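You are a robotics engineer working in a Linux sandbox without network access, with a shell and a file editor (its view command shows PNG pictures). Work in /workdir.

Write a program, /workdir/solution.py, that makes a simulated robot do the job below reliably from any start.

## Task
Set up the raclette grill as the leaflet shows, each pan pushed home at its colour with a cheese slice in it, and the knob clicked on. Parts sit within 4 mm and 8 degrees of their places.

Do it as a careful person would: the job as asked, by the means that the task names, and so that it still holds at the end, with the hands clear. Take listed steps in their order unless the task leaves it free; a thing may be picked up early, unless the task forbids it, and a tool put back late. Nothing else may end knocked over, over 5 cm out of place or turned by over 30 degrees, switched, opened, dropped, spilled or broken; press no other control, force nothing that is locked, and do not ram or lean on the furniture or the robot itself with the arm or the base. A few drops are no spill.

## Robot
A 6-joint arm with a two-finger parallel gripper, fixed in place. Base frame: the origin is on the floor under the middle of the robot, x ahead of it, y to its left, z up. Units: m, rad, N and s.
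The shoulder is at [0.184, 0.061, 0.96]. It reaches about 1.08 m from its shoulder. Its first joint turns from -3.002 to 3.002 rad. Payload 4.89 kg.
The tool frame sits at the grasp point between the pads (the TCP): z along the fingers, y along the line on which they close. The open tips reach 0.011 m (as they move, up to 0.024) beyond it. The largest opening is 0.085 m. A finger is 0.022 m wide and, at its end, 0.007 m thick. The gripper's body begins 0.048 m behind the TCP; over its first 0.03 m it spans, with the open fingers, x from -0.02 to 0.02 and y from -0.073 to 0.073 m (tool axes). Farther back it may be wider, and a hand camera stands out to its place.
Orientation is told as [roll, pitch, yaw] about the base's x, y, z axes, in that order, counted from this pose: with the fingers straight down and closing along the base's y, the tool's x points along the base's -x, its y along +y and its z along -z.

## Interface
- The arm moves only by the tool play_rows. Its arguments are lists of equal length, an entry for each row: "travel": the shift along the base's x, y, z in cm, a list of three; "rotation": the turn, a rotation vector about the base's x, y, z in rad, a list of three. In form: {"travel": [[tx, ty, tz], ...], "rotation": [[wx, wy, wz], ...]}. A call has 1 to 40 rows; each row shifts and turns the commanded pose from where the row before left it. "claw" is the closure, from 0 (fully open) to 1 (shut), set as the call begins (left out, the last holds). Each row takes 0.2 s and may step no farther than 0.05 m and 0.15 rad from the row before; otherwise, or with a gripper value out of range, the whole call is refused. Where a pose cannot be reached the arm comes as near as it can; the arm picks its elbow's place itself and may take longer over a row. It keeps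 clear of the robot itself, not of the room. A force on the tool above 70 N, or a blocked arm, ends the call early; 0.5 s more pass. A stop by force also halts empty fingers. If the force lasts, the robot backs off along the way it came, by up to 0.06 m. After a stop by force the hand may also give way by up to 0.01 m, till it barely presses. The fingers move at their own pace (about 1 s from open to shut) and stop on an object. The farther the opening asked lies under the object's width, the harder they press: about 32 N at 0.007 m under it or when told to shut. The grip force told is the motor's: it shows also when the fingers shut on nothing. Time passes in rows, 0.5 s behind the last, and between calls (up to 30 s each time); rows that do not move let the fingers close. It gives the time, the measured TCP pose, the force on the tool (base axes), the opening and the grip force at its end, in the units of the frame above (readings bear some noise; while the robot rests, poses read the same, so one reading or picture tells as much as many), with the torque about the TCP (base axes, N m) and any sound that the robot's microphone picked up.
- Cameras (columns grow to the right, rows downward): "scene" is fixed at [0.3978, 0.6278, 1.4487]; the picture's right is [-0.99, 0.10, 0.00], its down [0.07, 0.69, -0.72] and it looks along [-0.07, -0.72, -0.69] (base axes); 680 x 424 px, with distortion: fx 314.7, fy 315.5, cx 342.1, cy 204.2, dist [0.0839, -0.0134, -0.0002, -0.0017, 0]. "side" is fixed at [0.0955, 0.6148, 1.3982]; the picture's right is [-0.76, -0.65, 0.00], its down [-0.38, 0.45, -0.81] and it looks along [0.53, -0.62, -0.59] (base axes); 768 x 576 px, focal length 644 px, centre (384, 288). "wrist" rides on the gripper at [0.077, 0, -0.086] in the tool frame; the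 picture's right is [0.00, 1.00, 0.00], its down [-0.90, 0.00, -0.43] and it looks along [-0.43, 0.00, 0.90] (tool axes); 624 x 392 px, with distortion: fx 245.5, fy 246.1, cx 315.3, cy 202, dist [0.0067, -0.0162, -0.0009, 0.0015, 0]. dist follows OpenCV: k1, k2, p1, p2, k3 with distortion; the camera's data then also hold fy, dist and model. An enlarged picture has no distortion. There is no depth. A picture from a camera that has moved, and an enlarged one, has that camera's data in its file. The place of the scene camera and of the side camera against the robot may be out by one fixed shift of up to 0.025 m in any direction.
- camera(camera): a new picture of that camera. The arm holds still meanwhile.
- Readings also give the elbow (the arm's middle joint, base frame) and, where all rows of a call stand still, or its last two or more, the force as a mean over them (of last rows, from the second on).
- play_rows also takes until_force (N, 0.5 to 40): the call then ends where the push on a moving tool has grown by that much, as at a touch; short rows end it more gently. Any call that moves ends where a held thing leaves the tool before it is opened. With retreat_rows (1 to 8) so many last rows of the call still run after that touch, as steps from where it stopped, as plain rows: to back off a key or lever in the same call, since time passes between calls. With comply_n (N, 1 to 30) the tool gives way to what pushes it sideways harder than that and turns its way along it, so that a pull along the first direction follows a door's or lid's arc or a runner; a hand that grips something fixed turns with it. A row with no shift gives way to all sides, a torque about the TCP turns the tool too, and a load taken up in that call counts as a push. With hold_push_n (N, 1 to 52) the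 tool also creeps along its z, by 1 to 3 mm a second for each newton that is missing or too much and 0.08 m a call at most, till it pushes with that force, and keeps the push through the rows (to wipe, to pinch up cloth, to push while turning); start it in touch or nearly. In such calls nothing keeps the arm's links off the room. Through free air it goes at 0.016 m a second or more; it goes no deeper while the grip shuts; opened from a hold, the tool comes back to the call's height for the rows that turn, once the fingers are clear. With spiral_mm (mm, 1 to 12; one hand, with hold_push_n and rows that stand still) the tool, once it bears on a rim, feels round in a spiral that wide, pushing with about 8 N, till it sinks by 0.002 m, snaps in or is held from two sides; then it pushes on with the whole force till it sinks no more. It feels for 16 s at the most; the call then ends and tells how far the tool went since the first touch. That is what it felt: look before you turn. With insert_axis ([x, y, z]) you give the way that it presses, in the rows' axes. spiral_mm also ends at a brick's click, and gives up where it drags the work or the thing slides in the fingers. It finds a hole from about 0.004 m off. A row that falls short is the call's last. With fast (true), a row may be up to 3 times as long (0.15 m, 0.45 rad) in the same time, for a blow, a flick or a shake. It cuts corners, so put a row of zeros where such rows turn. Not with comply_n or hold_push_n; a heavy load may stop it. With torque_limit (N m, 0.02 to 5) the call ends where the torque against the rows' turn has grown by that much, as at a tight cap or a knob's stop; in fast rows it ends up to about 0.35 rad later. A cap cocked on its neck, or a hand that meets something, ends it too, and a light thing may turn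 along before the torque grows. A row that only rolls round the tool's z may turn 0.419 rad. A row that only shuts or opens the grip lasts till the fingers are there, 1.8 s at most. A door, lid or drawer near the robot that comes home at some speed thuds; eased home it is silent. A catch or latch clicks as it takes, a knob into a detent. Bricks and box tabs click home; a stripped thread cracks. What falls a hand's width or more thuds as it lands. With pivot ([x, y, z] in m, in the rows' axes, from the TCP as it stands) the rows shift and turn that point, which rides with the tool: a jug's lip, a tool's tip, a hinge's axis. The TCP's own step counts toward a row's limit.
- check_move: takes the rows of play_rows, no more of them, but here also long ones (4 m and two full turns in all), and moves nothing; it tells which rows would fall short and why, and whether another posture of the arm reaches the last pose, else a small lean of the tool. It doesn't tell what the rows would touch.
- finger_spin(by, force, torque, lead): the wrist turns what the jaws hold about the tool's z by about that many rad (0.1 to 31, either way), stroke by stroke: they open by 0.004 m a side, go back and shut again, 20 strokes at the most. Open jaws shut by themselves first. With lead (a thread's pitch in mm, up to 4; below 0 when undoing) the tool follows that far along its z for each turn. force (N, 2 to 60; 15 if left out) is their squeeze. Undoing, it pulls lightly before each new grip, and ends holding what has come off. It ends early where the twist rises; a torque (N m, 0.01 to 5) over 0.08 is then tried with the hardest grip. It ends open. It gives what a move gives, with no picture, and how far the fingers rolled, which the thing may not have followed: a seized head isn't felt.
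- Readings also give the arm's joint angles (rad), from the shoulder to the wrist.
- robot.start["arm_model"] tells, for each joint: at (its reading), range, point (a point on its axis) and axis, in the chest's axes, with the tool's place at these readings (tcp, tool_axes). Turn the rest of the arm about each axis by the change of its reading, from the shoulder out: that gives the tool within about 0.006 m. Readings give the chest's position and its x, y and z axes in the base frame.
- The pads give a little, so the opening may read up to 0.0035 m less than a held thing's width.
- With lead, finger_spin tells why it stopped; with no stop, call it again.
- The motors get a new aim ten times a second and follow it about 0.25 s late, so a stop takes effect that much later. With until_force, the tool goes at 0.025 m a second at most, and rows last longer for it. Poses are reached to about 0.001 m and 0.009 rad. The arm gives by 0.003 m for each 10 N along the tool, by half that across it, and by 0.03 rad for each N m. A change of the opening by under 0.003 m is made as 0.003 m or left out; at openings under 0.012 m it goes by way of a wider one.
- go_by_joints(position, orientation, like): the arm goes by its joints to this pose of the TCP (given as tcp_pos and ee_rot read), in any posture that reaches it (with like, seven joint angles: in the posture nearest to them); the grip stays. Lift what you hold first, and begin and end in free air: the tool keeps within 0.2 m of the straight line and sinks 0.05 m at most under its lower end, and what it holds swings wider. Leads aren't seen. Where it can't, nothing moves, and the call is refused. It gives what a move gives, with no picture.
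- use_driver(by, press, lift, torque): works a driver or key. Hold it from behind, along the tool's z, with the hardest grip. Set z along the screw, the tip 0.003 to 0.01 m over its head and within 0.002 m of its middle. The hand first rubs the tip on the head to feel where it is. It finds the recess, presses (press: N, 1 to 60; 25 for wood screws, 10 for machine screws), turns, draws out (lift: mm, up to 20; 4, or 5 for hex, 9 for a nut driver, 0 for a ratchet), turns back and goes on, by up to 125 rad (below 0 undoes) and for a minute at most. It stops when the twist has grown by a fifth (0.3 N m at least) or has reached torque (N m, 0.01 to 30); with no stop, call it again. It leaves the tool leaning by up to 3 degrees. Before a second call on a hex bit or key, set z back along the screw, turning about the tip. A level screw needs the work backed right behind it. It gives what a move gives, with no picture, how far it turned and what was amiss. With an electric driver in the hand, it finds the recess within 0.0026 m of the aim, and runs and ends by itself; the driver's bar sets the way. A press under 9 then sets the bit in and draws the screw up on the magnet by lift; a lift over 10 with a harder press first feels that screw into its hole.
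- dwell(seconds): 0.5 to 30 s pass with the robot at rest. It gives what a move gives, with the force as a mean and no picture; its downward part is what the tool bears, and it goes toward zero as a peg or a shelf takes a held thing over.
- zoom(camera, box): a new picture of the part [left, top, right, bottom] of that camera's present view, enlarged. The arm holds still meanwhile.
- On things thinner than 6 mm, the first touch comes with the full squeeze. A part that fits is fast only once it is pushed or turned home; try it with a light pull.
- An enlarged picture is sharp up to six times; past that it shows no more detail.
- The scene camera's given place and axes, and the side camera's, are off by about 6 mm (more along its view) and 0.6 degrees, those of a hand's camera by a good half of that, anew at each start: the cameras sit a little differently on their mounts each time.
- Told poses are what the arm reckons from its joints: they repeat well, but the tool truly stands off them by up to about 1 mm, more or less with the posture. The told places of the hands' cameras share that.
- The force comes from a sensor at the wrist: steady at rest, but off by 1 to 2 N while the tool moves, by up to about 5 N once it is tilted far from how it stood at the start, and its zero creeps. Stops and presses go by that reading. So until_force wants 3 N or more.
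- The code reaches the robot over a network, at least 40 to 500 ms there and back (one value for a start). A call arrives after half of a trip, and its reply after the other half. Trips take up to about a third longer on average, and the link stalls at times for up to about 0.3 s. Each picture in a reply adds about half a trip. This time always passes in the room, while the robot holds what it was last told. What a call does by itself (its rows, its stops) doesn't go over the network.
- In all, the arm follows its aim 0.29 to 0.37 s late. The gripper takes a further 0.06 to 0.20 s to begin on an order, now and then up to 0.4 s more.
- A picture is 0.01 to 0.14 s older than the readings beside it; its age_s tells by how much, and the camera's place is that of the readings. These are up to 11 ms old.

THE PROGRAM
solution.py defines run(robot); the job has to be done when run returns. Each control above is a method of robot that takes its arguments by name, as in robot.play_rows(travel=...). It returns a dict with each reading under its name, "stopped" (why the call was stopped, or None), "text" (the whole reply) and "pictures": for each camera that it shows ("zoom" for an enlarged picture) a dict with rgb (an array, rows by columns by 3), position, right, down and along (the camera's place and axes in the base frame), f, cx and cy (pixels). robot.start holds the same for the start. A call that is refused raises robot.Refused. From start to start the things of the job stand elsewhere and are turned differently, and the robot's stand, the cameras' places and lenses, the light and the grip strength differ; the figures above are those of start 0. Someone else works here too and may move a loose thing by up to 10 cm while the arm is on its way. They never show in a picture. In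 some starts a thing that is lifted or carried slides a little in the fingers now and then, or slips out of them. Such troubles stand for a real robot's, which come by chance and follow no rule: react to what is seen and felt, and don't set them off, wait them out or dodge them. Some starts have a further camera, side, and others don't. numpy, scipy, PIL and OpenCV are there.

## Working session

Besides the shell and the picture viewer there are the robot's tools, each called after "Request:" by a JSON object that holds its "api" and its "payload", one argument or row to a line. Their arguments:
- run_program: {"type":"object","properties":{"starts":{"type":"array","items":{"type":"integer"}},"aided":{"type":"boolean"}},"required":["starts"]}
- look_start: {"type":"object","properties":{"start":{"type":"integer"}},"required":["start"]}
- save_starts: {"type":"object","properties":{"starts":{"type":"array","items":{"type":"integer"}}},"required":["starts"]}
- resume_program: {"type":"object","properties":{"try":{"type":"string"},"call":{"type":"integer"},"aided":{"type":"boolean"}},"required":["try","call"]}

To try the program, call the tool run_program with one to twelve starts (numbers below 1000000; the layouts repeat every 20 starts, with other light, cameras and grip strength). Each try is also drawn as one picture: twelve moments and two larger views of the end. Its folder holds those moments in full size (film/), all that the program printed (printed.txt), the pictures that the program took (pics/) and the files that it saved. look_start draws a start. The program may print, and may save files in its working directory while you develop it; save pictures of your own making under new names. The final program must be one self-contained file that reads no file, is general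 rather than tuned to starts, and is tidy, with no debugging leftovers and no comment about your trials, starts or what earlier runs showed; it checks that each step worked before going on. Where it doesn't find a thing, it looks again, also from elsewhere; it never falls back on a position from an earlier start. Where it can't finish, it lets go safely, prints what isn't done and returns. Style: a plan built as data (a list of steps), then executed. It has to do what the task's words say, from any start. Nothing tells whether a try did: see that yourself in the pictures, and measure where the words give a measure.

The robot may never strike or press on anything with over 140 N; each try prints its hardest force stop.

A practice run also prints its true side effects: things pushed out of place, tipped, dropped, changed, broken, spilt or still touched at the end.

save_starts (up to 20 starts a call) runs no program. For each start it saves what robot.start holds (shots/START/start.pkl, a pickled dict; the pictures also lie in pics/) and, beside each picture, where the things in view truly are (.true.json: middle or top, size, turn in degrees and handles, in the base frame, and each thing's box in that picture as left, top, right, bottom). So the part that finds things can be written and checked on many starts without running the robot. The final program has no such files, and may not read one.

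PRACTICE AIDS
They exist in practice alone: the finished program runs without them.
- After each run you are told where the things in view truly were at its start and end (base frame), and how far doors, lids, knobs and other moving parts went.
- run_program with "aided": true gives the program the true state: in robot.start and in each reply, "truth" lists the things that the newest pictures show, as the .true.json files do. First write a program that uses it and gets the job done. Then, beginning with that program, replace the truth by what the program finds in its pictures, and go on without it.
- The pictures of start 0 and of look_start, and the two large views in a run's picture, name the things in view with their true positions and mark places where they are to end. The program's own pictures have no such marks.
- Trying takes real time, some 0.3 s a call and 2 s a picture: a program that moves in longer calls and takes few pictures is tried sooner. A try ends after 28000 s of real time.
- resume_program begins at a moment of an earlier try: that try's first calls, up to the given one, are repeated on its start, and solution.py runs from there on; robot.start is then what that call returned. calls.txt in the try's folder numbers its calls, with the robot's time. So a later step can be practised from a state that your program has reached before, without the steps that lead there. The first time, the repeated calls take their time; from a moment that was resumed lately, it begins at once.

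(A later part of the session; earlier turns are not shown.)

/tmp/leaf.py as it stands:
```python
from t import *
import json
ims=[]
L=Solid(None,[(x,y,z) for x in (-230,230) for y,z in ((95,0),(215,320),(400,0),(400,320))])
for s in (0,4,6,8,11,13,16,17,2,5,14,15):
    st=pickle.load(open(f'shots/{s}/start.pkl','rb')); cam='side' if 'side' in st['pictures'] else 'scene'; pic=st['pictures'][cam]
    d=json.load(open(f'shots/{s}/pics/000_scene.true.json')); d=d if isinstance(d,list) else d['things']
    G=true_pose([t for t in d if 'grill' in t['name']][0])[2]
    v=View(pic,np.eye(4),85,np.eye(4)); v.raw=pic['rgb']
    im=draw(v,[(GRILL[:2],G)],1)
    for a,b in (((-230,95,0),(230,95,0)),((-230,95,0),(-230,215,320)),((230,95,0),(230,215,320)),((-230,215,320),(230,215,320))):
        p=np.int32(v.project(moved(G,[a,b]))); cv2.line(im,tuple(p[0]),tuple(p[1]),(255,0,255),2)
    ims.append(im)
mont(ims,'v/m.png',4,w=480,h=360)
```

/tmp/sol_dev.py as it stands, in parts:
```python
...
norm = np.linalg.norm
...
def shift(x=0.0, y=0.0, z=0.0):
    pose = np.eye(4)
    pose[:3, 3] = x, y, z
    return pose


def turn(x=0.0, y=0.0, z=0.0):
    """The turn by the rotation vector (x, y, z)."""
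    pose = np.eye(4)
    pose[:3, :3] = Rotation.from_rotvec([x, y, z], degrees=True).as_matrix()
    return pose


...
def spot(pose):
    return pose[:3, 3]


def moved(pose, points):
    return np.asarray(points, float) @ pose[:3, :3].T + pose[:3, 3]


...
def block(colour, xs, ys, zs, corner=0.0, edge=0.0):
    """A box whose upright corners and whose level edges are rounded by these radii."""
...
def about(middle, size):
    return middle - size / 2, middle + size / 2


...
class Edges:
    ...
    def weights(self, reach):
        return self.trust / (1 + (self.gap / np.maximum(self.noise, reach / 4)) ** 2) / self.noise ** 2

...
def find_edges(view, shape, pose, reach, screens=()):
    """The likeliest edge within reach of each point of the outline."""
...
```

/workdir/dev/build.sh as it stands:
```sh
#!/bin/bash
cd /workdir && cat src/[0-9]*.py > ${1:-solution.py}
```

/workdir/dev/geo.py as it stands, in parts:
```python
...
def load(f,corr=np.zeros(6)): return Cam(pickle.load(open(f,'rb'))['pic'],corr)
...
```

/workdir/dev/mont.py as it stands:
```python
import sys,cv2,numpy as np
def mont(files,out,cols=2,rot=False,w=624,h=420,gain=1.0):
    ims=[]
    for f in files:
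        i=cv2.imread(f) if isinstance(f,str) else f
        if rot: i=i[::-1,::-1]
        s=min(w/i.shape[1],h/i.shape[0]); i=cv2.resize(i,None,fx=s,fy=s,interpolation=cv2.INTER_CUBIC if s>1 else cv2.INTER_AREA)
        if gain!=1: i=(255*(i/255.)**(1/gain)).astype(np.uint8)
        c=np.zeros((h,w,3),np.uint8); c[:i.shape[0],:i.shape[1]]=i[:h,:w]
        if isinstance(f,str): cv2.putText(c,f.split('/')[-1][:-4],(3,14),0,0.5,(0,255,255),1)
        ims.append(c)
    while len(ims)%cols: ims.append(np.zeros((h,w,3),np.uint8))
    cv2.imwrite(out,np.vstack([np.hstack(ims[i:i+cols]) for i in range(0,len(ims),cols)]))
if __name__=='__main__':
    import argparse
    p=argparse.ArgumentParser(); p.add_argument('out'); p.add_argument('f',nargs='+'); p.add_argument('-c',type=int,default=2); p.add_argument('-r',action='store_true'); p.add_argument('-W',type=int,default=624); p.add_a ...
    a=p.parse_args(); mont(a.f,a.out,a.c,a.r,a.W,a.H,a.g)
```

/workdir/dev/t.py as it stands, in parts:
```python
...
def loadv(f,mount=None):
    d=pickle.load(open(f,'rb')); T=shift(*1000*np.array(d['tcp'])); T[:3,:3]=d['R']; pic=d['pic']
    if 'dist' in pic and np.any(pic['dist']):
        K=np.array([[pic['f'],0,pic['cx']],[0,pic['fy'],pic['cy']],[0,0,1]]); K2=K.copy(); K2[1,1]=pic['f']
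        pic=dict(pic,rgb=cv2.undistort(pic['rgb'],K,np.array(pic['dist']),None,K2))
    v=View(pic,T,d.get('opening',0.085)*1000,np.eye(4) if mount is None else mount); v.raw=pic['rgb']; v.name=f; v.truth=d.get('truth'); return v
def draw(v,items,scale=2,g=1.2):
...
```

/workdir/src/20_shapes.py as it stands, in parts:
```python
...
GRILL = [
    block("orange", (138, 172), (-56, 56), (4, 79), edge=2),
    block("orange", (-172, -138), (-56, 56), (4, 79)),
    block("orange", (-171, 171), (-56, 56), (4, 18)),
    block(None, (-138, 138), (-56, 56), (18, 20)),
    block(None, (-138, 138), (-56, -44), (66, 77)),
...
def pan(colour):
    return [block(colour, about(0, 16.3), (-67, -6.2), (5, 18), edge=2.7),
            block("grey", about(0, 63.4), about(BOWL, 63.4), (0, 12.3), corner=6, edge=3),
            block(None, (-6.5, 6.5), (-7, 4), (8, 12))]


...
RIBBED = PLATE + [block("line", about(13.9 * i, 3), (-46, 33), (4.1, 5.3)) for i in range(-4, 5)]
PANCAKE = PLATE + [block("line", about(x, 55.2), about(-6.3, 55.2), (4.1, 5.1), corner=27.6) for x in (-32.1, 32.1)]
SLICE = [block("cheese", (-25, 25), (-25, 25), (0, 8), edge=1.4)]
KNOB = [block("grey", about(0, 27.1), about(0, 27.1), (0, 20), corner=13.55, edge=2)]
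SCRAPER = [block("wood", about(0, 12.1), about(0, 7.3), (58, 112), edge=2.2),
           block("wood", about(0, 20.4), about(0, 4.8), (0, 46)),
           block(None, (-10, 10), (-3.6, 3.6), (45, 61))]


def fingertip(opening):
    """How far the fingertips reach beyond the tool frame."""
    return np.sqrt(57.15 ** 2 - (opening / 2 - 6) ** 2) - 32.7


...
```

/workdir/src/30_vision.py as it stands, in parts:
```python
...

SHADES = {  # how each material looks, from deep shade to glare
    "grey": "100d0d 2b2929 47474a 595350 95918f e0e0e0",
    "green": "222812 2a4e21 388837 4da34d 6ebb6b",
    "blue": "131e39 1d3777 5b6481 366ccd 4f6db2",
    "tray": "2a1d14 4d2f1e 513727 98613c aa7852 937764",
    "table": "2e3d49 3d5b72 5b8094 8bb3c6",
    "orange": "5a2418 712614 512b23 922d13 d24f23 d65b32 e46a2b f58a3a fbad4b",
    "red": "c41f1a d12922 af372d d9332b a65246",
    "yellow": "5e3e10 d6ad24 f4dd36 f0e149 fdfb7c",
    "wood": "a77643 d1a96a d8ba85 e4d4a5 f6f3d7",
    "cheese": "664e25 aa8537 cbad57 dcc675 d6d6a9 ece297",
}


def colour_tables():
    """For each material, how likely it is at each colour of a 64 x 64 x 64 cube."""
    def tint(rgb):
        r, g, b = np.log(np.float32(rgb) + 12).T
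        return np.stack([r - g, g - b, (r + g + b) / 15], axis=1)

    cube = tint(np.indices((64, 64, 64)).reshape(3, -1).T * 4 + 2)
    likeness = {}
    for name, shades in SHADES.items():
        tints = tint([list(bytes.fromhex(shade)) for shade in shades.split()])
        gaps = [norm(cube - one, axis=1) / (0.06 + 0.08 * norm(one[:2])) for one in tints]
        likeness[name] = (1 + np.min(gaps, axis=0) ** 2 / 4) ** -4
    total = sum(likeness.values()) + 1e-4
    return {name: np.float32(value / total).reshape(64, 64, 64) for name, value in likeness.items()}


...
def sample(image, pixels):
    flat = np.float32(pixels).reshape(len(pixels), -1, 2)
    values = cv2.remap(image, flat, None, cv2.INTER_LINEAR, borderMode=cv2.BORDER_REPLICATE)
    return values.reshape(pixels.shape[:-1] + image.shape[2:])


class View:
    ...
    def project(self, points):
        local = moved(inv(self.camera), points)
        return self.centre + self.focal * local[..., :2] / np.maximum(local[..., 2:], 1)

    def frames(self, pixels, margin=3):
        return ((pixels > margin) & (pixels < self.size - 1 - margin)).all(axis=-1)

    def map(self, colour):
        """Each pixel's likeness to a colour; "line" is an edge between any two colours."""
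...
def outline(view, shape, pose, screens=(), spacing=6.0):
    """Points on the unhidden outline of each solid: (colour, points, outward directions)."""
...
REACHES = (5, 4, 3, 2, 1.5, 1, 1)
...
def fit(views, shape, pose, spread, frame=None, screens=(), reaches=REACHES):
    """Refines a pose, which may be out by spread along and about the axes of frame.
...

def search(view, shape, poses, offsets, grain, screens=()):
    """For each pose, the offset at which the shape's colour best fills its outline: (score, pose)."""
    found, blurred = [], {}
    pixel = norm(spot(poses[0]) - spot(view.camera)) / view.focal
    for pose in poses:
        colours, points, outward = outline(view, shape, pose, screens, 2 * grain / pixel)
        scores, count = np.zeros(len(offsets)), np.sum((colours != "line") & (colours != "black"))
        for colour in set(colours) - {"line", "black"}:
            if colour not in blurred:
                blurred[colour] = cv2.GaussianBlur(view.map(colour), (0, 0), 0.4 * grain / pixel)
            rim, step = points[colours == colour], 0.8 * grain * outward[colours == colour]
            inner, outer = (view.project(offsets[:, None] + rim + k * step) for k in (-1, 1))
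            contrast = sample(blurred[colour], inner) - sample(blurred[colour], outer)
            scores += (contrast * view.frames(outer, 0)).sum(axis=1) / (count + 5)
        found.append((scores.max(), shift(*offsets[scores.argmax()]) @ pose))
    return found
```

View /workdir/v/m.png

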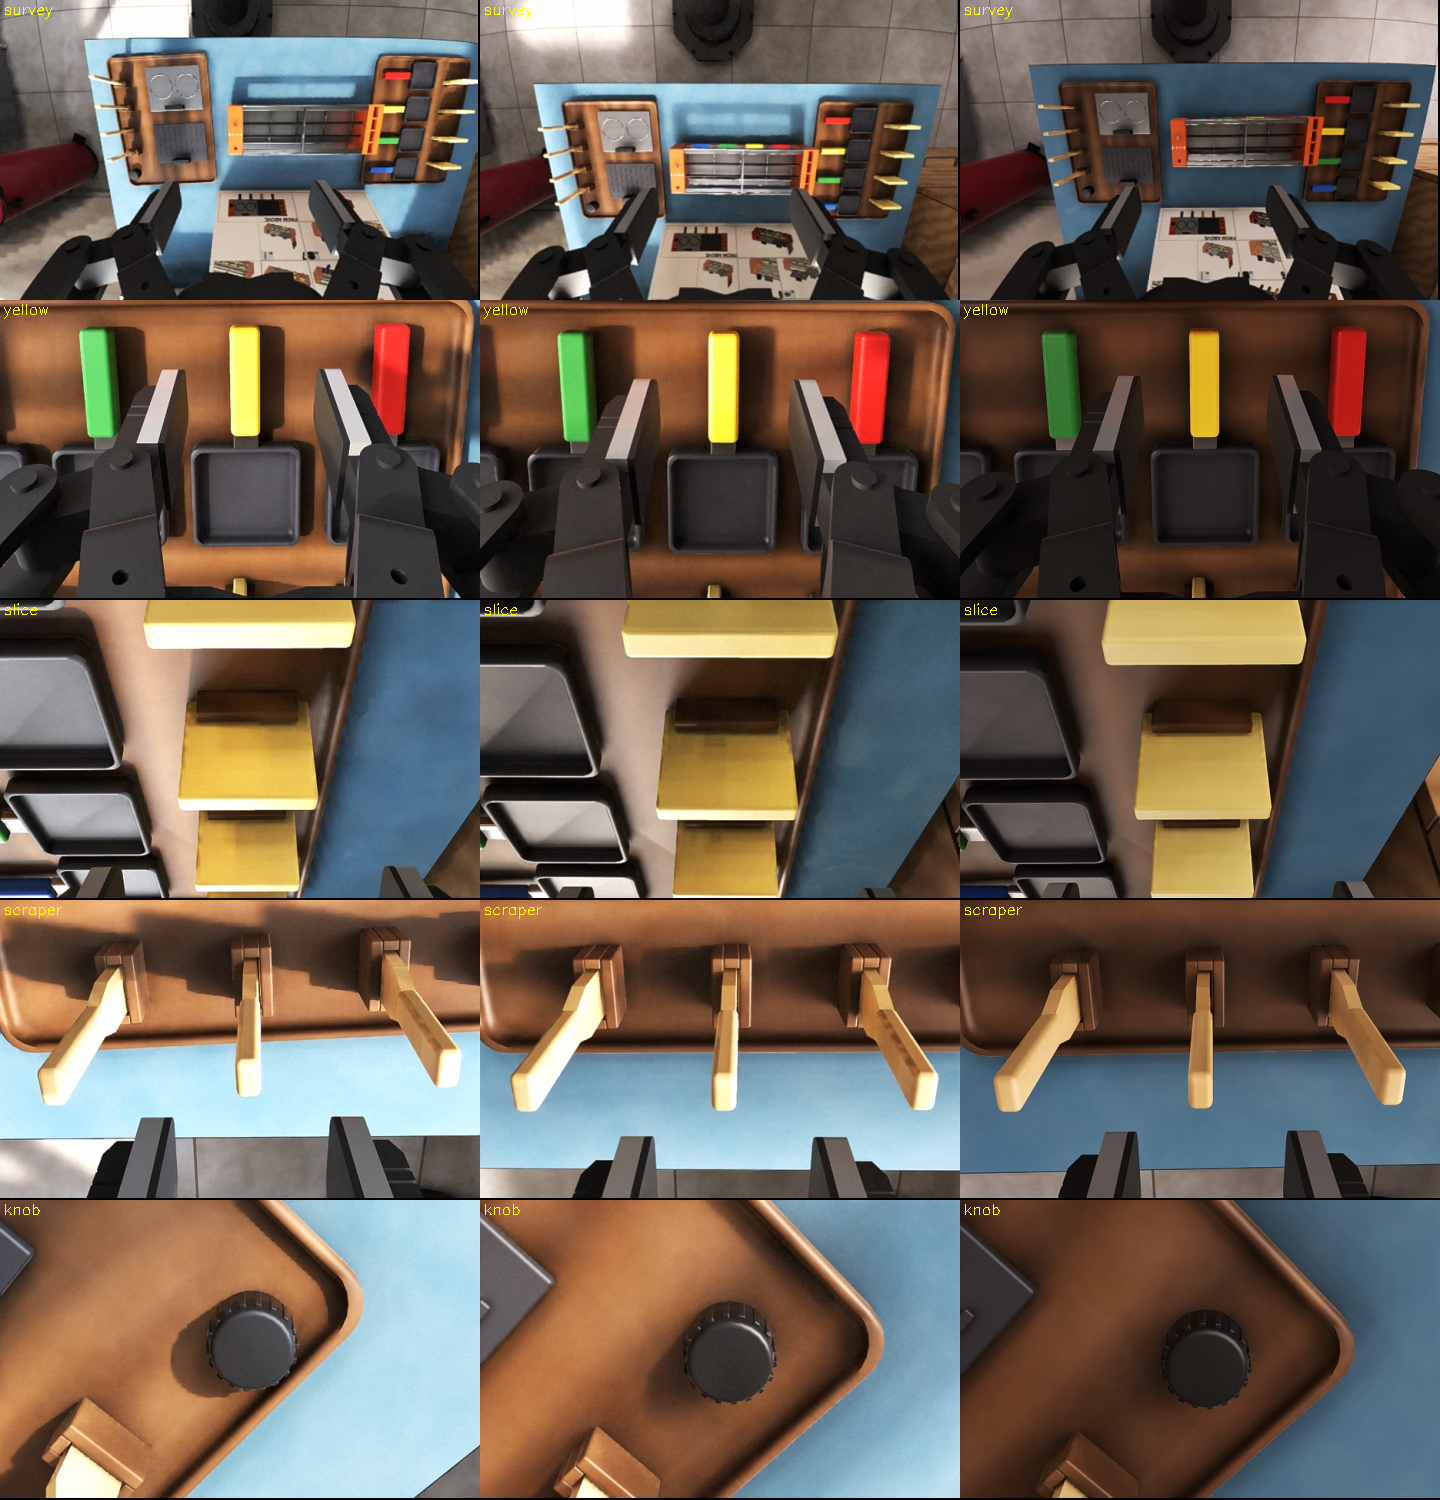

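```bash
cd /workdir; cp /tmp/leaf.py dev/x.py; python dev/x.py; cp v/m.png v/leaf.png
cat > dev/x.py <<'EOF'
from t import *
st=pickle.load(open('dev/dims_state.dat','rb'))
from scipy.optimize import minimize
for d in ('runs/007_start3','runs/008_start10','runs/008_start15','runs/007_start12'):
    M,parts=st[d]; P={k:p for k,p in parts}
    for side,names,c in (('L',('survey','tl_full','g0','yellow','blue','slice'),(spot(P['red'])+spot(P['blue']))/2+[0,37,0]),('R',('survey','tr_full','ribbed','pancake','scraper','knob'),spot(P['knob'])+[-145,85,0])):
        V=[loadv(f'{d}/{n}.pkl',M) for n in names]
        x=np.array([c[0]-170,c[0]+170,c[1]-120,c[1]+120,754.,0])
        def sh(x): return [block('tray',x[:2],x[2:4],(x[4]-3,x[4]),corner=20)]
        for reach in (25,20,15,10,6,4,3,2,2):
            N=np.eye(5)*1e-2; b=np.zeros(5)
            for v in V:
                e=find_edges(v,sh(x),np.eye(4),reach,[v.hand])
                if not len(e.gap): continue
                o=e.outward; J=np.c_[o[:,0]*(e.points[:,0]<x[0]+21),o[:,0]*(e.points[:,0]>x[1]-21),o[:,1]*(e.points[:,1]<x[2]+21),o[:,1]*(e.points[:,1]>x[3]-21),o[:,2]]
                w=e.weights(reach)*.1; N+=(J.T*w)@J; b+=(J.T*w)@e.gap
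            x[:5]+=np.linalg.solve(N,b)
        print(d,side,'size',x[1]-x[0],x[3]-x[2],'top',x[4],'mid-c',(x[0]+x[1])/2-c[0],(x[2]+x[3])/2-c[1], 'knob to edges',x[1]-spot(P['knob'])[0],spot(P['knob'])[1]-x[2])
EOF
python dev/x.py
```

```text
runs/007_start3 L size 332.8232131193716 247.17111948360753 top 749.5815440108864 mid-c -0.4763186043117571 3.2938277671479455 knob to edges 41.00010408547655 -610.9257365519834
runs/007_start3 R size 328.2549599477472 245.50019708920027 top 750.7340700270556 mid-c 18.065525410034184 -0.21922516933796032 knob to edges 37.1930053839078 37.96932371393808
runs/008_start10 L size 332.6174874130877 247.4147335253009 top 749.3432812156944 mid-c -0.643639020172941 2.9335263583315054 knob to edges 40.152287136510836 -610.8340330817554
runs/008_start10 R size 326.5505861591853 244.79873641380993 top 751.9015161874313 mid-c 17.905815553138495 -0.1566511643398485 knob to edges 36.18110863273114 37.556019371244815
runs/008_start15 L size 331.84214111181154 247.03576105904597 top 749.9341983468435 mid-c -0.5747854954985314 3.046176310749331 knob to edges 40.86689730046487 -610.607058265176
runs/008_start15 R size 330.921042825955 245.81595448674796 top 750.6972799019404 mid-c 19.329453129892727 -0.3684304150675075 knob to edges 39.789974542870254 38.276407658441485
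runs/007_start12 L size 334.0780668416444 247.81459565923672 top 747.9609745371355 mid-c -0.6404550980775525 3.9851639672417036 knob to edges 41.053824162761316 -612.2057079339794
runs/007_start12 R size 329.0532097391176 245.99780693170166 top 750.4097177928056 mid-c 18.96475287820715 -0.3068226352274337 knob to edges 38.49135774776596 38.30572610107828
```

View /workdir/v/leaf.png

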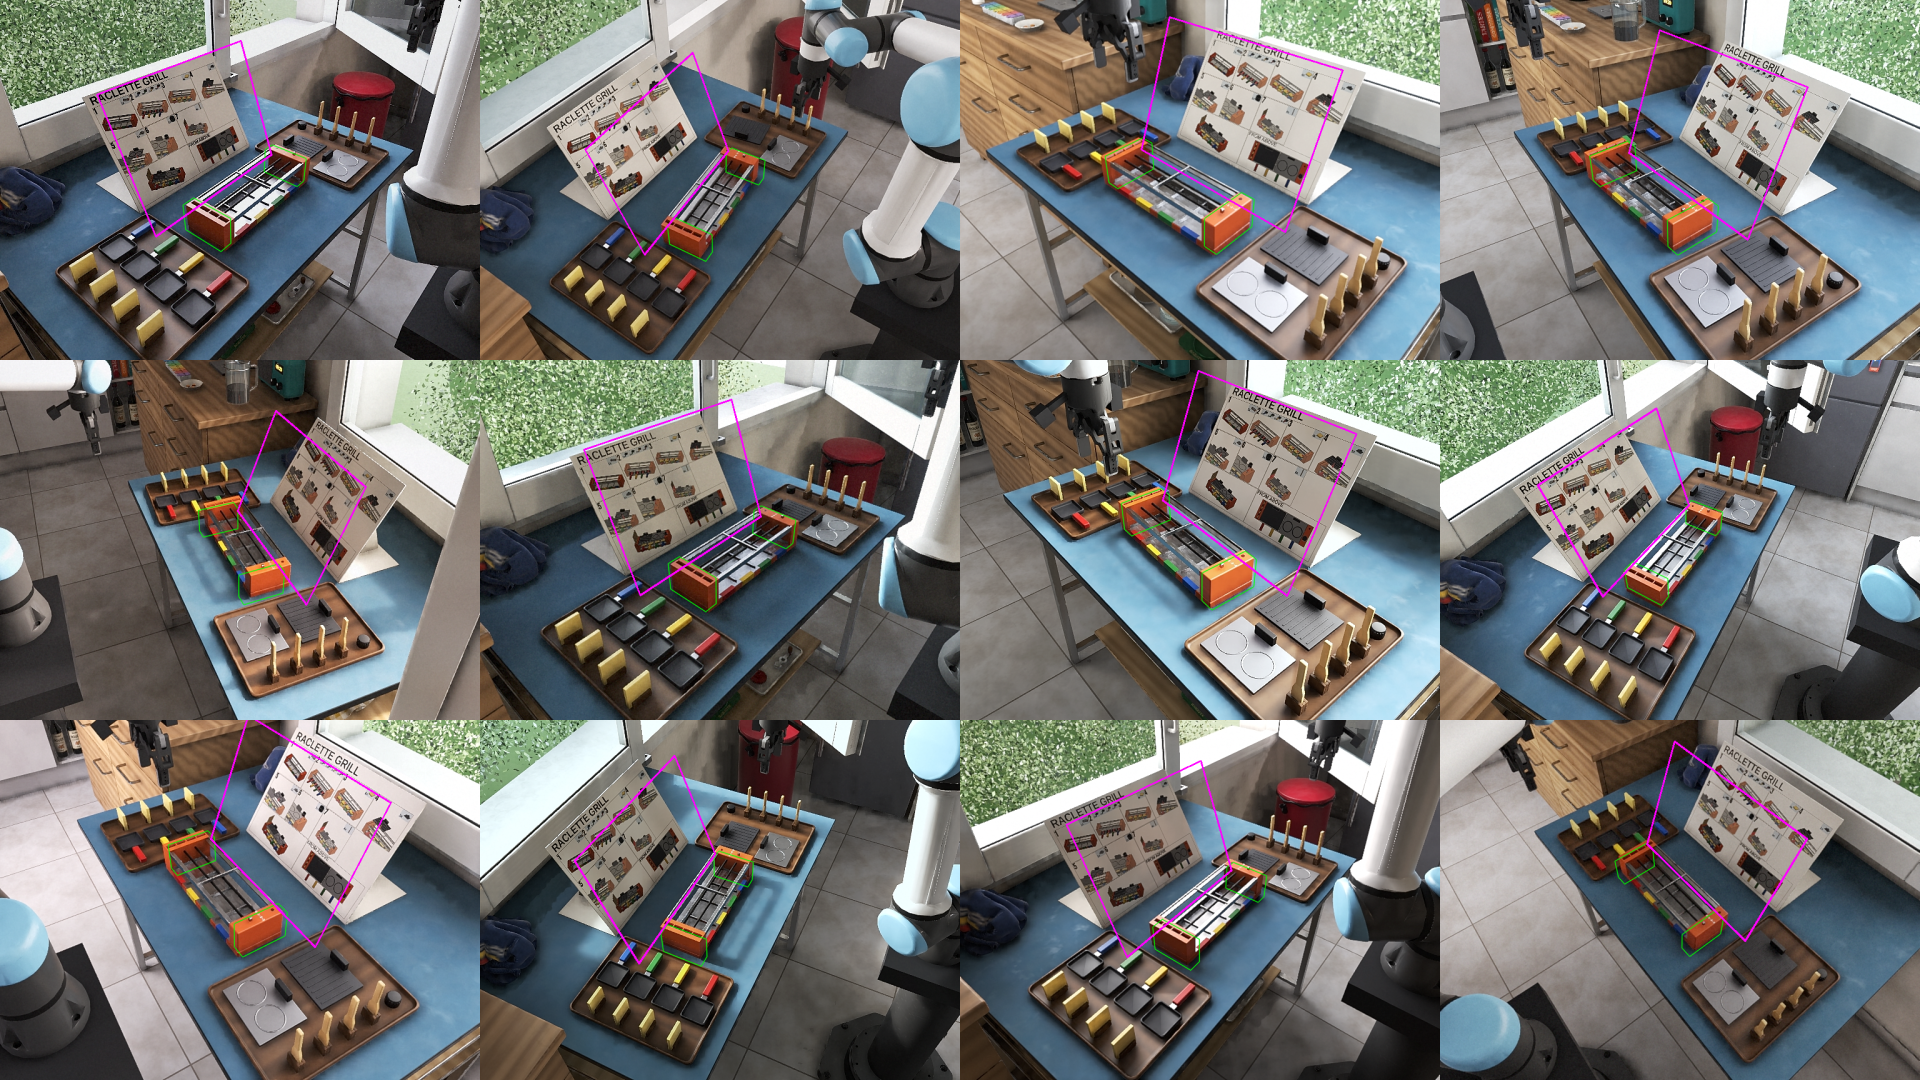

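```bash
cd /workdir; python - <<'EOF'
s=open('src/30_vision.py').read()
a=s.index('SHADES = {'); b=s.index('def colour_tables')
s=s[:a]+'''SHADES = {  # how each material looks, from deep shade to glare
    "grey": "100e0d 2a2828 45403e 525053 918c88 e0e0e0",
    "tray": "271a12 4a3223 523320 9a623d a87650 917664",
    "table": "2d3c48 3d5b72 5b8094 83adc2",
    "orange": "5c2317 722714 962e13 d35023 e5662a db6037 f98b3a fcae4b",
    "red": "bb1d18 cd2721 df342b d74139 ef766c",
    "yellow": "cfa422 f5df36 eddb43 fcf868 fdfb85",
    "green": "213b17 378836 459844 4e964d 7bc275",
    "blue": "141f3c 1f3a7f 366dcd 5070b5 94b0e0",
    "wood": "b07f48 d4ac6d e6ca91 f5e8b7 fbf8dc",
    "cheese": "664e25 ad8837 dbc067 e5d07e f4ea9b f9f7ba",
}
KINDRED = {"wood": "cheese", "cheese": "wood"}  # too alike to tell apart by colour


'''+s[b:]
s=s.replace('''    return {name: np.float32(value / total).reshape(64, 64, 64) for name, value in likeness.items()}''',
'''    return {name: np.float32((value + likeness.get(KINDRED.get(name), 0)) / total).reshape(64, 64, 64)
            for name, value in likeness.items()}''')
a=s.index('def search(')
s=s[:a]+'''def rough_poses(view, shape, rests, ground, grain):
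    """Poses on the ground points, the likeliest first, at which the shape's colours fill its outline."""
    shape = [solid for solid in shape if solid.colour in SHADES]
    pixel = np.median(norm(ground - spot(view.camera), axis=1)) / view.focal
    maps = {solid.colour: cv2.GaussianBlur(view.map(solid.colour), (0, 0), 0.4 * grain / pixel) for solid in shape}
    found = []
    for rest in rests:
        likely = ground
        for solid in shape[:2]:
            pixels = view.project(likely + moved(rest, solid.middle))
            likely = likely[view.frames(pixels) & (sample(maps[solid.colour], pixels) > 0.2)]
        tiles = likely[:, :2] // (15 * grain) @ [1000, 1]
        for tile in np.unique(tiles):
            places = likely[tiles == tile]
            middle = places.mean(axis=0)
            colours, points, outward = outline(view, shape, shift(*middle) @ rest, (), 2 * grain / pixel)
            scores = np.zeros(len(places))
            for colour in set(colours):
                rim, step = points[colours == colour] - middle, 0.8 * grain * outward[colours == colour]
                inner, outer = (view.project(places[:, None] + rim + k * step) for k in (-1, 1))
                contrast = sample(maps[colour], inner) - sample(maps[colour], outer)
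                scores += (contrast * view.frames(outer, 0)).sum(axis=1) / (len(colours) + 5)
            found.append((scores.max(), shift(*places[scores.argmax()]) @ rest))
    return [pose for score, pose in sorted(found, key=lambda item: -item[0]) if score > 0.1]


'''
s=s.replace('''    flat = np.float32(pixels).reshape(len(pixels), -1, 2)
    values = cv2.remap(image, flat, None, cv2.INTER_LINEAR, borderMode=cv2.BORDER_REPLICATE)
    return values.reshape(pixels.shape[:-1] + image.shape[2:])''','''    count = pixels.size // 2
    rows = np.resize(np.float32(pixels), (count // 256 + 1, 256, 2))
    values = cv2.remap(image, rows, None, cv2.INTER_LINEAR, borderMode=cv2.BORDER_REPLICATE)
    return values.reshape((-1,) + image.shape[2:])[:count].reshape(pixels.shape[:-1] + image.shape[2:])''')
open('src/30_vision.py','w').write(s)
s=open('src/20_shapes.py').read()
s=s.replace('''

def fingertip(''','''
TRAY = [block("tray", about(0, 331), about(0, 246), (7, 14), corner=20),
        block(None, about(0, 331), about(0, 246), (0, 6))]


def fingertip(''',1).replace("(45, 61))]\n\nTRAY","(45, 61))]\nTRAY")
open('src/20_shapes.py','w').write(s)
EOF
cat > dev/x.py <<'EOF'
from t import *
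import time
st=pickle.load(open('dev/dims_state.dat','rb'))
def grid(c,r,g,z):
    a=np.arange(-r,r,g); return np.array([(c[0]+x,c[1]+y,z) for x in a for y in a])
Z=lambda st,n=360,R=np.eye(4):[turn(z=a)@R for a in np.arange(0,n,st)]
UP=shift(0,4,25)@turn(x=90)
K=dict(grill=(GRILL,[turn(z=a) for a in range(-130,-49,5)],8,740),tray=(TRAY,Z(5,180),8,740),red=(pan('red'),Z(10),3,746),yellow=(pan('yellow'),Z(10),3,746),green=(pan('green'),Z(10),3,746),blue=(pan('blue'),Z(10),3,746),
 slice=(SLICE,Z(15,180,UP),3,746),ribbed=(RIBBED,Z(10),4,746),pancake=(PANCAKE,Z(10),4,746),knob=(KNOB,Z(360),3,746),scraper=(SCRAPER,Z(45,180),3,746))
for d in sys.argv[1].split(','):
    d=glob.glob(f'runs/00[78]_start{d}')[0]; M,parts=st[d]
    for f,ks in (('survey',['grill','tray']),('tl_full',['red','yellow','green','blue','slice','knob','scraper']),('tr_full',['ribbed','pancake','knob','scraper','slice'])):
        v=loadv(f'{d}/{f}.pkl',np.eye(4) if f=='survey' else M)
        for k in ks:
            sh,rests,g,z=K[k]; t=time.time(); c=spot(v.camera); G=grid(c,450 if g==8 else 300,g,z)
            R=rough_poses(v,sh,rests,G,g); t1=time.time()-t; kept=[]
            for p in R:
                if all(norm(moved(p,sh[0].points)-moved(q,sh[0].points),axis=1).max()>(25 if k not in('slice','scraper') else 0) and (k not in('slice','scraper') or norm(spot(p)-spot(q))>20) for q in kept): kept.append(p)
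                if len(kept)>=7: break
            out=[]
            for p in kept:
                q,s=fit([v],sh,p,[10,10,.5,.1,.1,10],reaches=(2*g,1.5*g)+REACHES)
                e=min([(norm(moved(q,sh[0].middle)-moved(P,sh[0].middle))) for kk,P in parts if kk==k] or [0]); out.append(f'{s:.2f}/{e:.0f}')
            print(d[9:],f,k,f'{t1:.1f}s {time.time()-t-t1:.1f}s',len(R),' '.join(out))
EOF
python dev/x.py 3,5,18
```

```text
start3 survey grill 0.1s 0.2s 10 0.48/3 0.39/24 0.34/49
start3 survey tray 4.7s 0.2s 270 0.61/0 0.72/0 0.61/0 0.71/0 0.37/0 0.36/0 0.34/0
start3 tl_full red 0.6s 0.1s 13 0.75/0 0.12/9 0.13/21
start3 tl_full yellow 0.5s 0.2s 29 0.79/1 0.35/214 0.33/1 0.17/173 0.50/143 0.19/30 0.11/31
start3 tl_full green 0.5s 0.1s 23 0.66/1 0.27/1 0.11/27 0.16/30
start3 tl_full blue 0.5s 0.2s 25 0.60/1 0.15/31 0.01/189 0.15/23 0.16/8 0.09/23 0.13/24
start3 tl_full slice 1.4s 0.1s 203 0.46/1 0.43/1 0.61/1 0.45/1 0.23/156 0.34/347 0.24/356
start3 tl_full knob 0.2s 0.1s 39 0.22/792 0.23/734 0.23/756 0.25/770 0.00/570 0.22/763 0.22/726
start3 tl_full scraper 0.5s 0.2s 65 0.27/816 0.44/493 0.21/674 0.17/784 0.10/696 0.39/461 0.16/829
start3 tr_full ribbed 5.6s 0.4s 398 0.33/1 0.36/1 0.30/140 0.35/140 0.30/26 0.30/26 0.20/21
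start3 tr_full pancake 7.3s 0.3s 398 0.48/140 0.52/140 0.47/0 0.71/0 0.26/140 0.25/140 0.21/154
start3 tr_full knob 0.2s 0.2s 50 0.20/207 0.21/131 0.19/315 0.14/333 0.20/10 0.17/79 0.19/366
start3 tr_full scraper 0.6s 0.3s 52 0.23/5 0.29/1 0.32/9 0.24/9 0.10/270 0.12/244 0.03/292
start3 tr_full slice 2.2s 0.3s 118 0.24/825 0.45/825 0.25/820 0.20/825 0.30/855 0.19/806 0.17/843
start5 survey grill 0.2s 0.3s 4 0.37/2 0.21/50 0.19/34
start5 survey tray 8.0s 0.4s 245 0.53/0 0.58/0 0.44/0 0.58/0 0.33/0 0.35/0 0.37/0
start5 tl_full red 0.9s 0.4s 18 0.77/1 0.05/149 0.16/24 0.14/6 0.13/29
start5 tl_full yellow 0.8s 0.2s 9 0.64/1 0.10/6 0.12/28 0.16/180
start5 tl_full green 0.8s 0.1s 22 0.58/1 0.22/1 0.14/30 0.12/8
start5 tl_full blue 1.2s 0.3s 25 0.64/1 0.15/28 0.18/46 0.17/22 0.13/122 0.12/29 0.12/8
start5 tl_full slice 1.7s 0.2s 165 0.53/0 0.44/0 0.51/1 0.57/1 0.29/152 0.27/290 0.21/270
start5 tl_full knob 0.3s 0.3s 43 0.23/782 0.22/726 0.23/792 0.24/748 0.23/756 0.24/770 0.17/754
start5 tl_full scraper 0.8s 0.5s 56 0.24/817 0.16/795 0.19/665 0.15/818 0.21/790 0.19/818 0.31/529
start5 tr_full ribbed 8.9s 0.5s 326 0.32/0 0.35/0 0.31/138 0.33/138 0.25/156 0.27/156 0.24/140
start5 tr_full pancake 9.0s 0.5s 326 0.48/137 0.52/137 0.47/0 0.70/1 0.23/23 0.28/24 0.20/28
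start5 tr_full knob 0.3s 0.2s 51 0.18/301 0.16/205 0.21/132 0.14/79 0.06/387 0.19/258 0.16/349
start5 tr_full scraper 0.3s 0.3s 47 0.23/2 0.32/1 0.32/1 0.23/2 0.07/262 0.12/234 0.11/287
start5 tr_full slice 1.2s 0.2s 115 0.26/697 0.45/525 0.27/729 0.35/525 0.35/823 0.15/822 0.24/670
start18 survey grill 0.1s 0.3s 6 0.58/2 0.30/22 0.25/53
start18 survey tray 5.4s 0.3s 261 0.44/0 0.49/0 0.48/0 0.47/0 0.45/0 0.34/0 0.33/0
start18 tl_full red 1.1s 0.5s 20 0.73/1 0.17/22 0.09/165 0.16/220 0.13/26 0.11/7
start18 tl_full yellow 1.2s 0.3s 16 0.69/1 0.21/2 0.41/143 0.10/28
start18 tl_full green 0.5s 0.2s 23 0.62/1 0.25/1 0.15/29 0.22/233 0.13/26 0.10/10
start18 tl_full blue 0.6s 0.1s 23 0.59/1 0.13/14 0.16/25 0.15/28 0.13/20
start18 tl_full slice 1.1s 0.3s 122 0.49/1 0.45/1 0.58/0 0.47/0 0.27/154 0.17/21 0.11/32
start18 tl_full knob 0.3s 0.3s 52 0.16/792 0.20/745 0.20/756 0.22/763 0.22/770 0.18/748 0.19/734
start18 tl_full scraper 1.0s 0.3s 44 0.19/816 0.28/660 0.21/816 0.09/685 0.18/797 0.14/818 0.13/824
start18 tr_full ribbed 9.4s 0.6s 542 0.32/137 0.34/137 0.34/1 0.39/1 0.38/253 0.37/253 0.21/22
start18 tr_full pancake 8.1s 0.3s 542 0.49/0 0.77/0 0.48/138 0.55/138 0.36/273 0.35/273 0.26/154
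start18 tr_full knob 0.2s 0.1s 55 0.31/1 0.21/257 0.19/206 0.20/131 0.18/301 0.20/369 0.15/79
start18 tr_full scraper 0.3s 0.2s 41 0.20/1 0.32/1 0.30/1 0.23/6 0.20/375 0.09/21 0.04/50
start18 tr_full slice 0.9s 0.1s 85 0.17/821 0.36/821 0.26/688 0.24/668 0.19/818 0.18/835 0.11/843
```

```bash
cd /workdir; cat > dev/x2.py <<'EOF'
from t import *
st=pickle.load(open('dev/dims_state.dat','rb'))
ims=[]
cols=dict(orange=(0,128,255),red=(0,0,255),yellow=(0,255,255),green=(0,200,0),blue=(255,0,0),grey=(255,255,255),cheese=(255,0,255),tray=(20,60,120),table=(155,120,60))
for d in sys.argv[1].split(','):
    d=glob.glob(f'runs/00[78]_start{d}')[0]; M,parts=st[d]
    v=loadv(f'{d}/{sys.argv[2]}.pkl',M)
    ims.append(draw(v,[],1)); ims.append(np.uint8(sum(v.map(c)[...,None]*np.array(k) for c,k in cols.items()).clip(0,255)))
mont(ims,'v/a.png',2,w=624,h=392)
EOF
python dev/x2.py 3,5,18 tr_full
```

```text
(no output)
```

View /workdir/v/a.png

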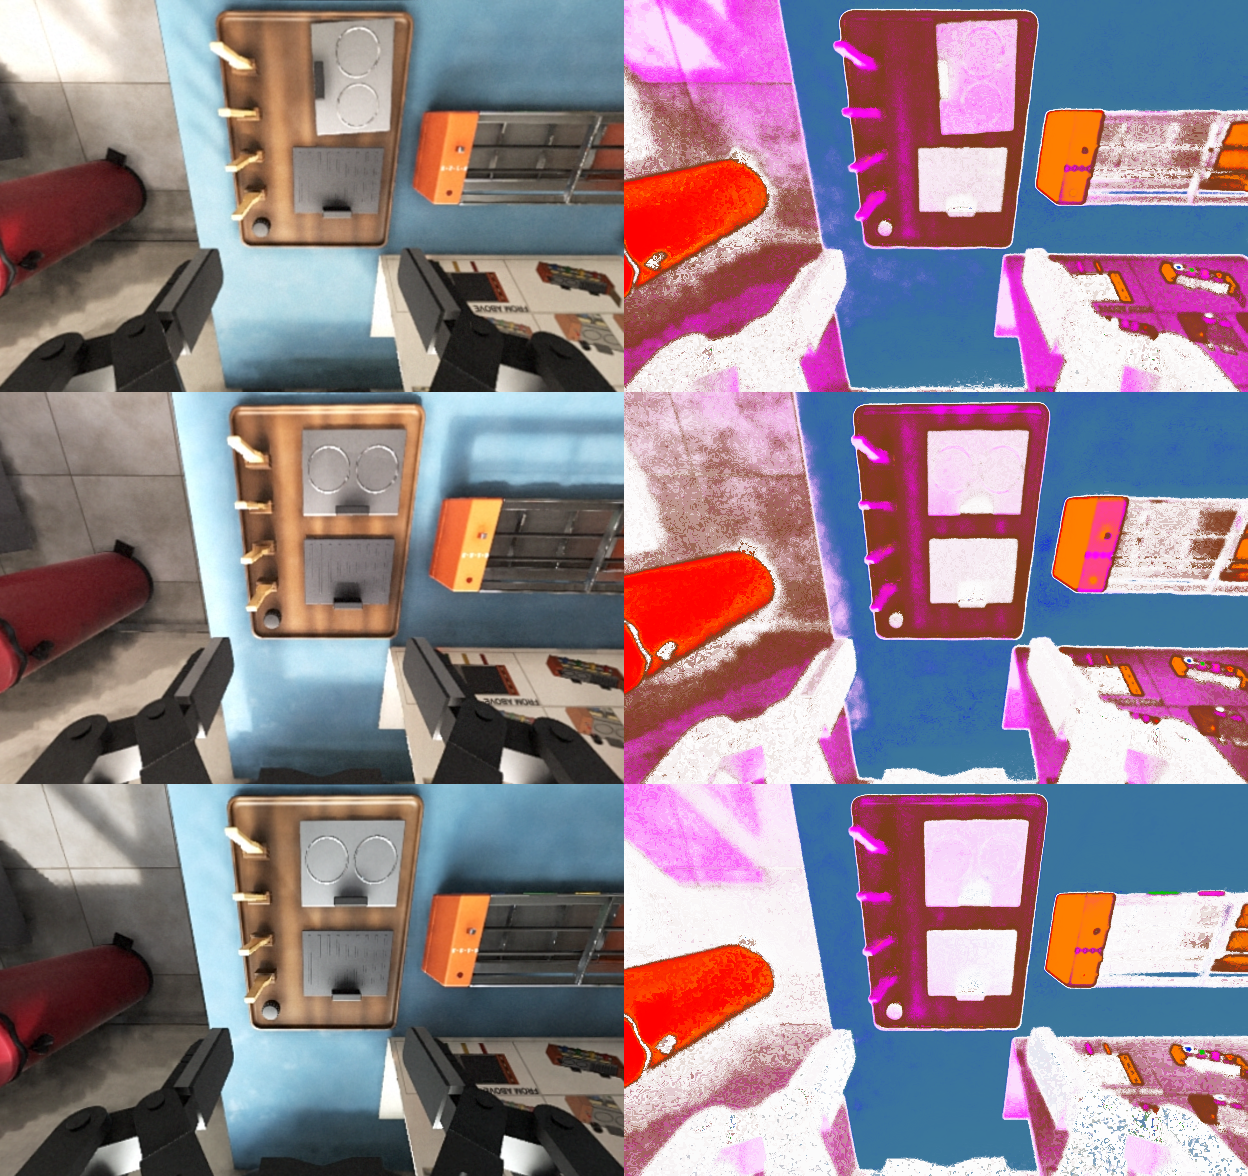

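```bash
cd /workdir; python - <<'EOF'
s=open('src/30_vision.py').read()
s=s.replace('''        return np.stack([r - g, g - b, (r + g + b) / 15], axis=1)''','''        glare = np.clip((np.max(rgb, axis=1) - 215) / 40, 0, 1)
        return np.stack([r - g, g - b, (r + g + b) / 15 + 0.2 * glare], axis=1)''')
s=s.replace("918c88 e0e0e0","918c88 c8c4c0 f0f0f0").replace("5b8094 83adc2","5b8094 83adc2 b4e0f8")
open('src/30_vision.py','w').write(s)
EOF
sed -i "s/(('survey',\['grill','tray'\]),('tl_full'/(('tl'/; s/'tr_full'/'tr'/; s/Z(10),4,746/Z(10),6,746/g" dev/x.py; python dev/x.py 3,5,18,10 | cut -c1-110;  python dev/x2.py 3,5,10 tr; python -c "
import cv2,glob
for f in sorted(glob.glob('runs/008_start5/*.png')): print(f.split('/')[-1],cv2.imread(f).shape,end='; ')"
```

```text
start3 tl red 0.5s 0.1s 15 0.85/0 0.19/20 0.08/7
start3 tl yellow 0.7s 0.3s 28 0.85/0 0.35/0 0.42/164 0.43/163 0.51/143 0.22/32 0.12/31
start3 tl green 0.6s 0.2s 23 0.57/1 0.20/1 0.18/31 0.12/31 0.09/20
start3 tl blue 0.5s 0.1s 14 0.65/1 0.13/30 0.09/21 0.12/7
start3 tl slice 1.2s 0.2s 103 0.48/0 0.57/1 0.54/0 0.38/0 0.22/160 0.21/28 0.26/166
start3 tl knob 0.1s 0.1s 31 0.21/791 0.18/758 0.20/770 0.19/735 0.21/755 0.17/718 0.23/762
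start3 tl scraper 0.3s 0.2s 50 0.24/818 0.16/682 0.16/801 0.25/816 0.15/831 0.17/960 0.19/819
start3 tr ribbed 2.3s 0.7s 328 0.49/1 0.56/1 0.33/140 0.37/140 0.19/22 0.21/22 0.19/153
start3 tr pancake 2.6s 0.4s 328 0.48/141 0.53/141 0.49/0 0.81/0 0.26/155 0.29/155 0.22/21
start3 tr knob 0.2s 0.1s 52 0.26/2 0.18/315 0.21/79 0.22/205 0.18/176 0.20/239 0.20/278
start3 tr scraper 0.2s 0.2s 40 0.25/3 0.37/1 0.32/1 0.43/1 0.08/52 0.06/83 0.11/28
start3 tr slice 1.2s 0.3s 135 0.38/825 0.22/826 0.26/826 0.26/828 0.30/853 0.14/851 0.09/765
start5 tl red 0.7s 0.3s 21 0.76/0 0.27/26 0.17/23 0.15/207 0.10/7 0.09/186
start5 tl yellow 0.7s 0.2s 14 0.66/0 0.20/29 0.50/79 0.12/9 0.10/178
start5 tl green 0.6s 0.1s 18 0.76/0 0.26/28 0.34/0 0.11/26
start5 tl blue 0.7s 0.3s 30 0.74/0 0.24/30 0.14/30 0.12/28 0.20/17 0.11/6 0.21/1
start5 tl slice 1.1s 0.2s 125 0.54/1 0.57/1 0.53/1 0.63/1 0.17/19 0.08/157 0.25/162
start5 tl knob 0.2s 0.2s 36 0.20/756 0.23/762 0.20/781 0.20/792 0.25/749 0.22/719 0.20/752
start5 tl scraper 0.2s 0.2s 36 0.28/818 0.25/798 0.06/678 0.23/790 0.20/818 0.18/819 0.25/817
start5 tr ribbed 2.2s 0.7s 322 0.33/137 0.36/138 0.50/0 0.56/0 0.25/156 0.27/156 0.21/21
start5 tr pancake 2.5s 0.3s 322 0.51/0 0.80/0 0.53/138 0.57/138 0.27/21 0.27/23 0.27/154
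start5 tr knob 0.2s 0.1s 47 0.34/0 0.23/243 0.23/78 0.19/132 0.20/206 0.18/257 0.19/301
start5 tr scraper 0.2s 0.2s 32 0.50/1 0.46/1 0.40/1 0.35/1 0.08/80 0.09/44
start5 tr slice 0.7s 0.1s 63 0.40/822 0.27/825 0.29/827 0.23/823 0.24/698 0.22/669 0.21/728
start18 tl red 0.5s 0.2s 18 0.68/1 0.18/220 0.18/20 0.13/28
start18 tl yellow 0.6s 0.1s 17 0.67/1 0.25/1 0.07/25
start18 tl green 0.5s 0.1s 22 0.71/1 0.34/0 0.14/28 0.13/26 0.11/20
start18 tl blue 0.5s 0.2s 23 0.74/1 0.12/25 0.15/30 0.19/21 0.10/21 0.09/16
start18 tl slice 0.8s 0.4s 139 0.63/0 0.55/0 0.59/0 0.52/0 0.30/155 0.24/23 0.19/20
start18 tl knob 0.2s 0.2s 37 0.19/792 0.19/770 0.22/762 0.18/747 0.21/751 0.23/511 0.27/748
start18 tl scraper 0.4s 0.2s 45 0.45/815 0.18/666 0.24/784 0.23/817 0.18/818 0.18/807 0.13/688
start18 tr ribbed 2.7s 0.7s 420 0.33/137 0.36/137 0.52/1 0.59/0 0.51/253 0.48/253 0.29/140
start18 tr pancake 2.5s 0.3s 420 0.50/0 0.83/0 0.50/138 0.55/138 0.52/273 0.44/273 0.25/27
start18 tr knob 0.2s 0.1s 53 0.33/1 0.20/257 0.21/243 0.24/369 0.17/186 0.20/132 0.23/78
start18 tr scraper 0.2s 0.2s 39 0.38/1 0.28/3 0.30/1 0.34/1 0.10/77
start18 tr slice 0.7s 0.2s 86 0.33/821 0.23/822 0.25/823 0.36/827 0.23/686 0.26/726 0.16/823
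start10 tl red 0.6s 0.1s 11 0.83/0 0.09/9
start10 tl yellow 0.9s 0.3s 31 0.76/0 0.47/164 0.43/214 0.30/0 0.51/144 0.16/178 0.23/221
start10 tl green 0.6s 0.1s 19 0.66/1 0.24/0 0.13/25
start10 tl blue 0.5s 0.1s 14 0.72/0 0.11/27 0.17/21
start10 tl slice 1.3s 0.1s 217 0.50/0 0.46/0 0.52/0 0.45/0 0.28/160 0.41/30 0.15/27
start10 tl knob 0.1s 0.1s 32 0.20/792 0.19/759 0.18/735 0.20/770 0.23/748 0.22/727 0.20/712
start10 tl scraper 0.3s 0.2s 55 0.29/817 0.19/675 0.19/819 0.16/819 0.18/789 0.18/787 0.10/786
start10 tr ribbed 2.8s 0.9s 308 0.30/137 0.32/137 0.57/1 0.66/1 0.18/22 0.21/22 0.26/153
start10 tr pancake 3.1s 0.4s 308 0.48/0 0.81/0 0.51/138 0.56/138 0.28/154 0.29/154 0.25/21
start10 tr knob 0.2s 0.2s 49 0.29/1 0.22/243 0.19/257 0.17/187 0.19/301 0.23/78 0.26/385
start10 tr scraper 0.4s 0.3s 55 0.53/1 0.45/1 0.36/1 0.35/0 0.13/83 0.19/22 0.05/131
start10 tr slice 1.4s 0.2s 140 0.43/822 0.25/824 0.29/824 0.26/825 0.29/852 0.18/809 0.25/837
blue.png (388, 624, 3); film.png (1000, 1280, 3); fing.png (388, 624, 3); g0.png (388, 624, 3); g1.png (388, 624, 3); g2.png (388, 624, 3); knob.png (388, 624, 3); pancake.png (388, 624, 3); ribbed.png (388, 624, 3); scraper.png (388, 624, 3); slice.png (388, 624, 3); survey.png (392, 624, 3); tl.png (388, 624, 3); tl_full.png (392, 624, 3); tr.png (388, 624, 3); tr_full.png (392, 624, 3); yellow.png (388, 624, 3); 
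```

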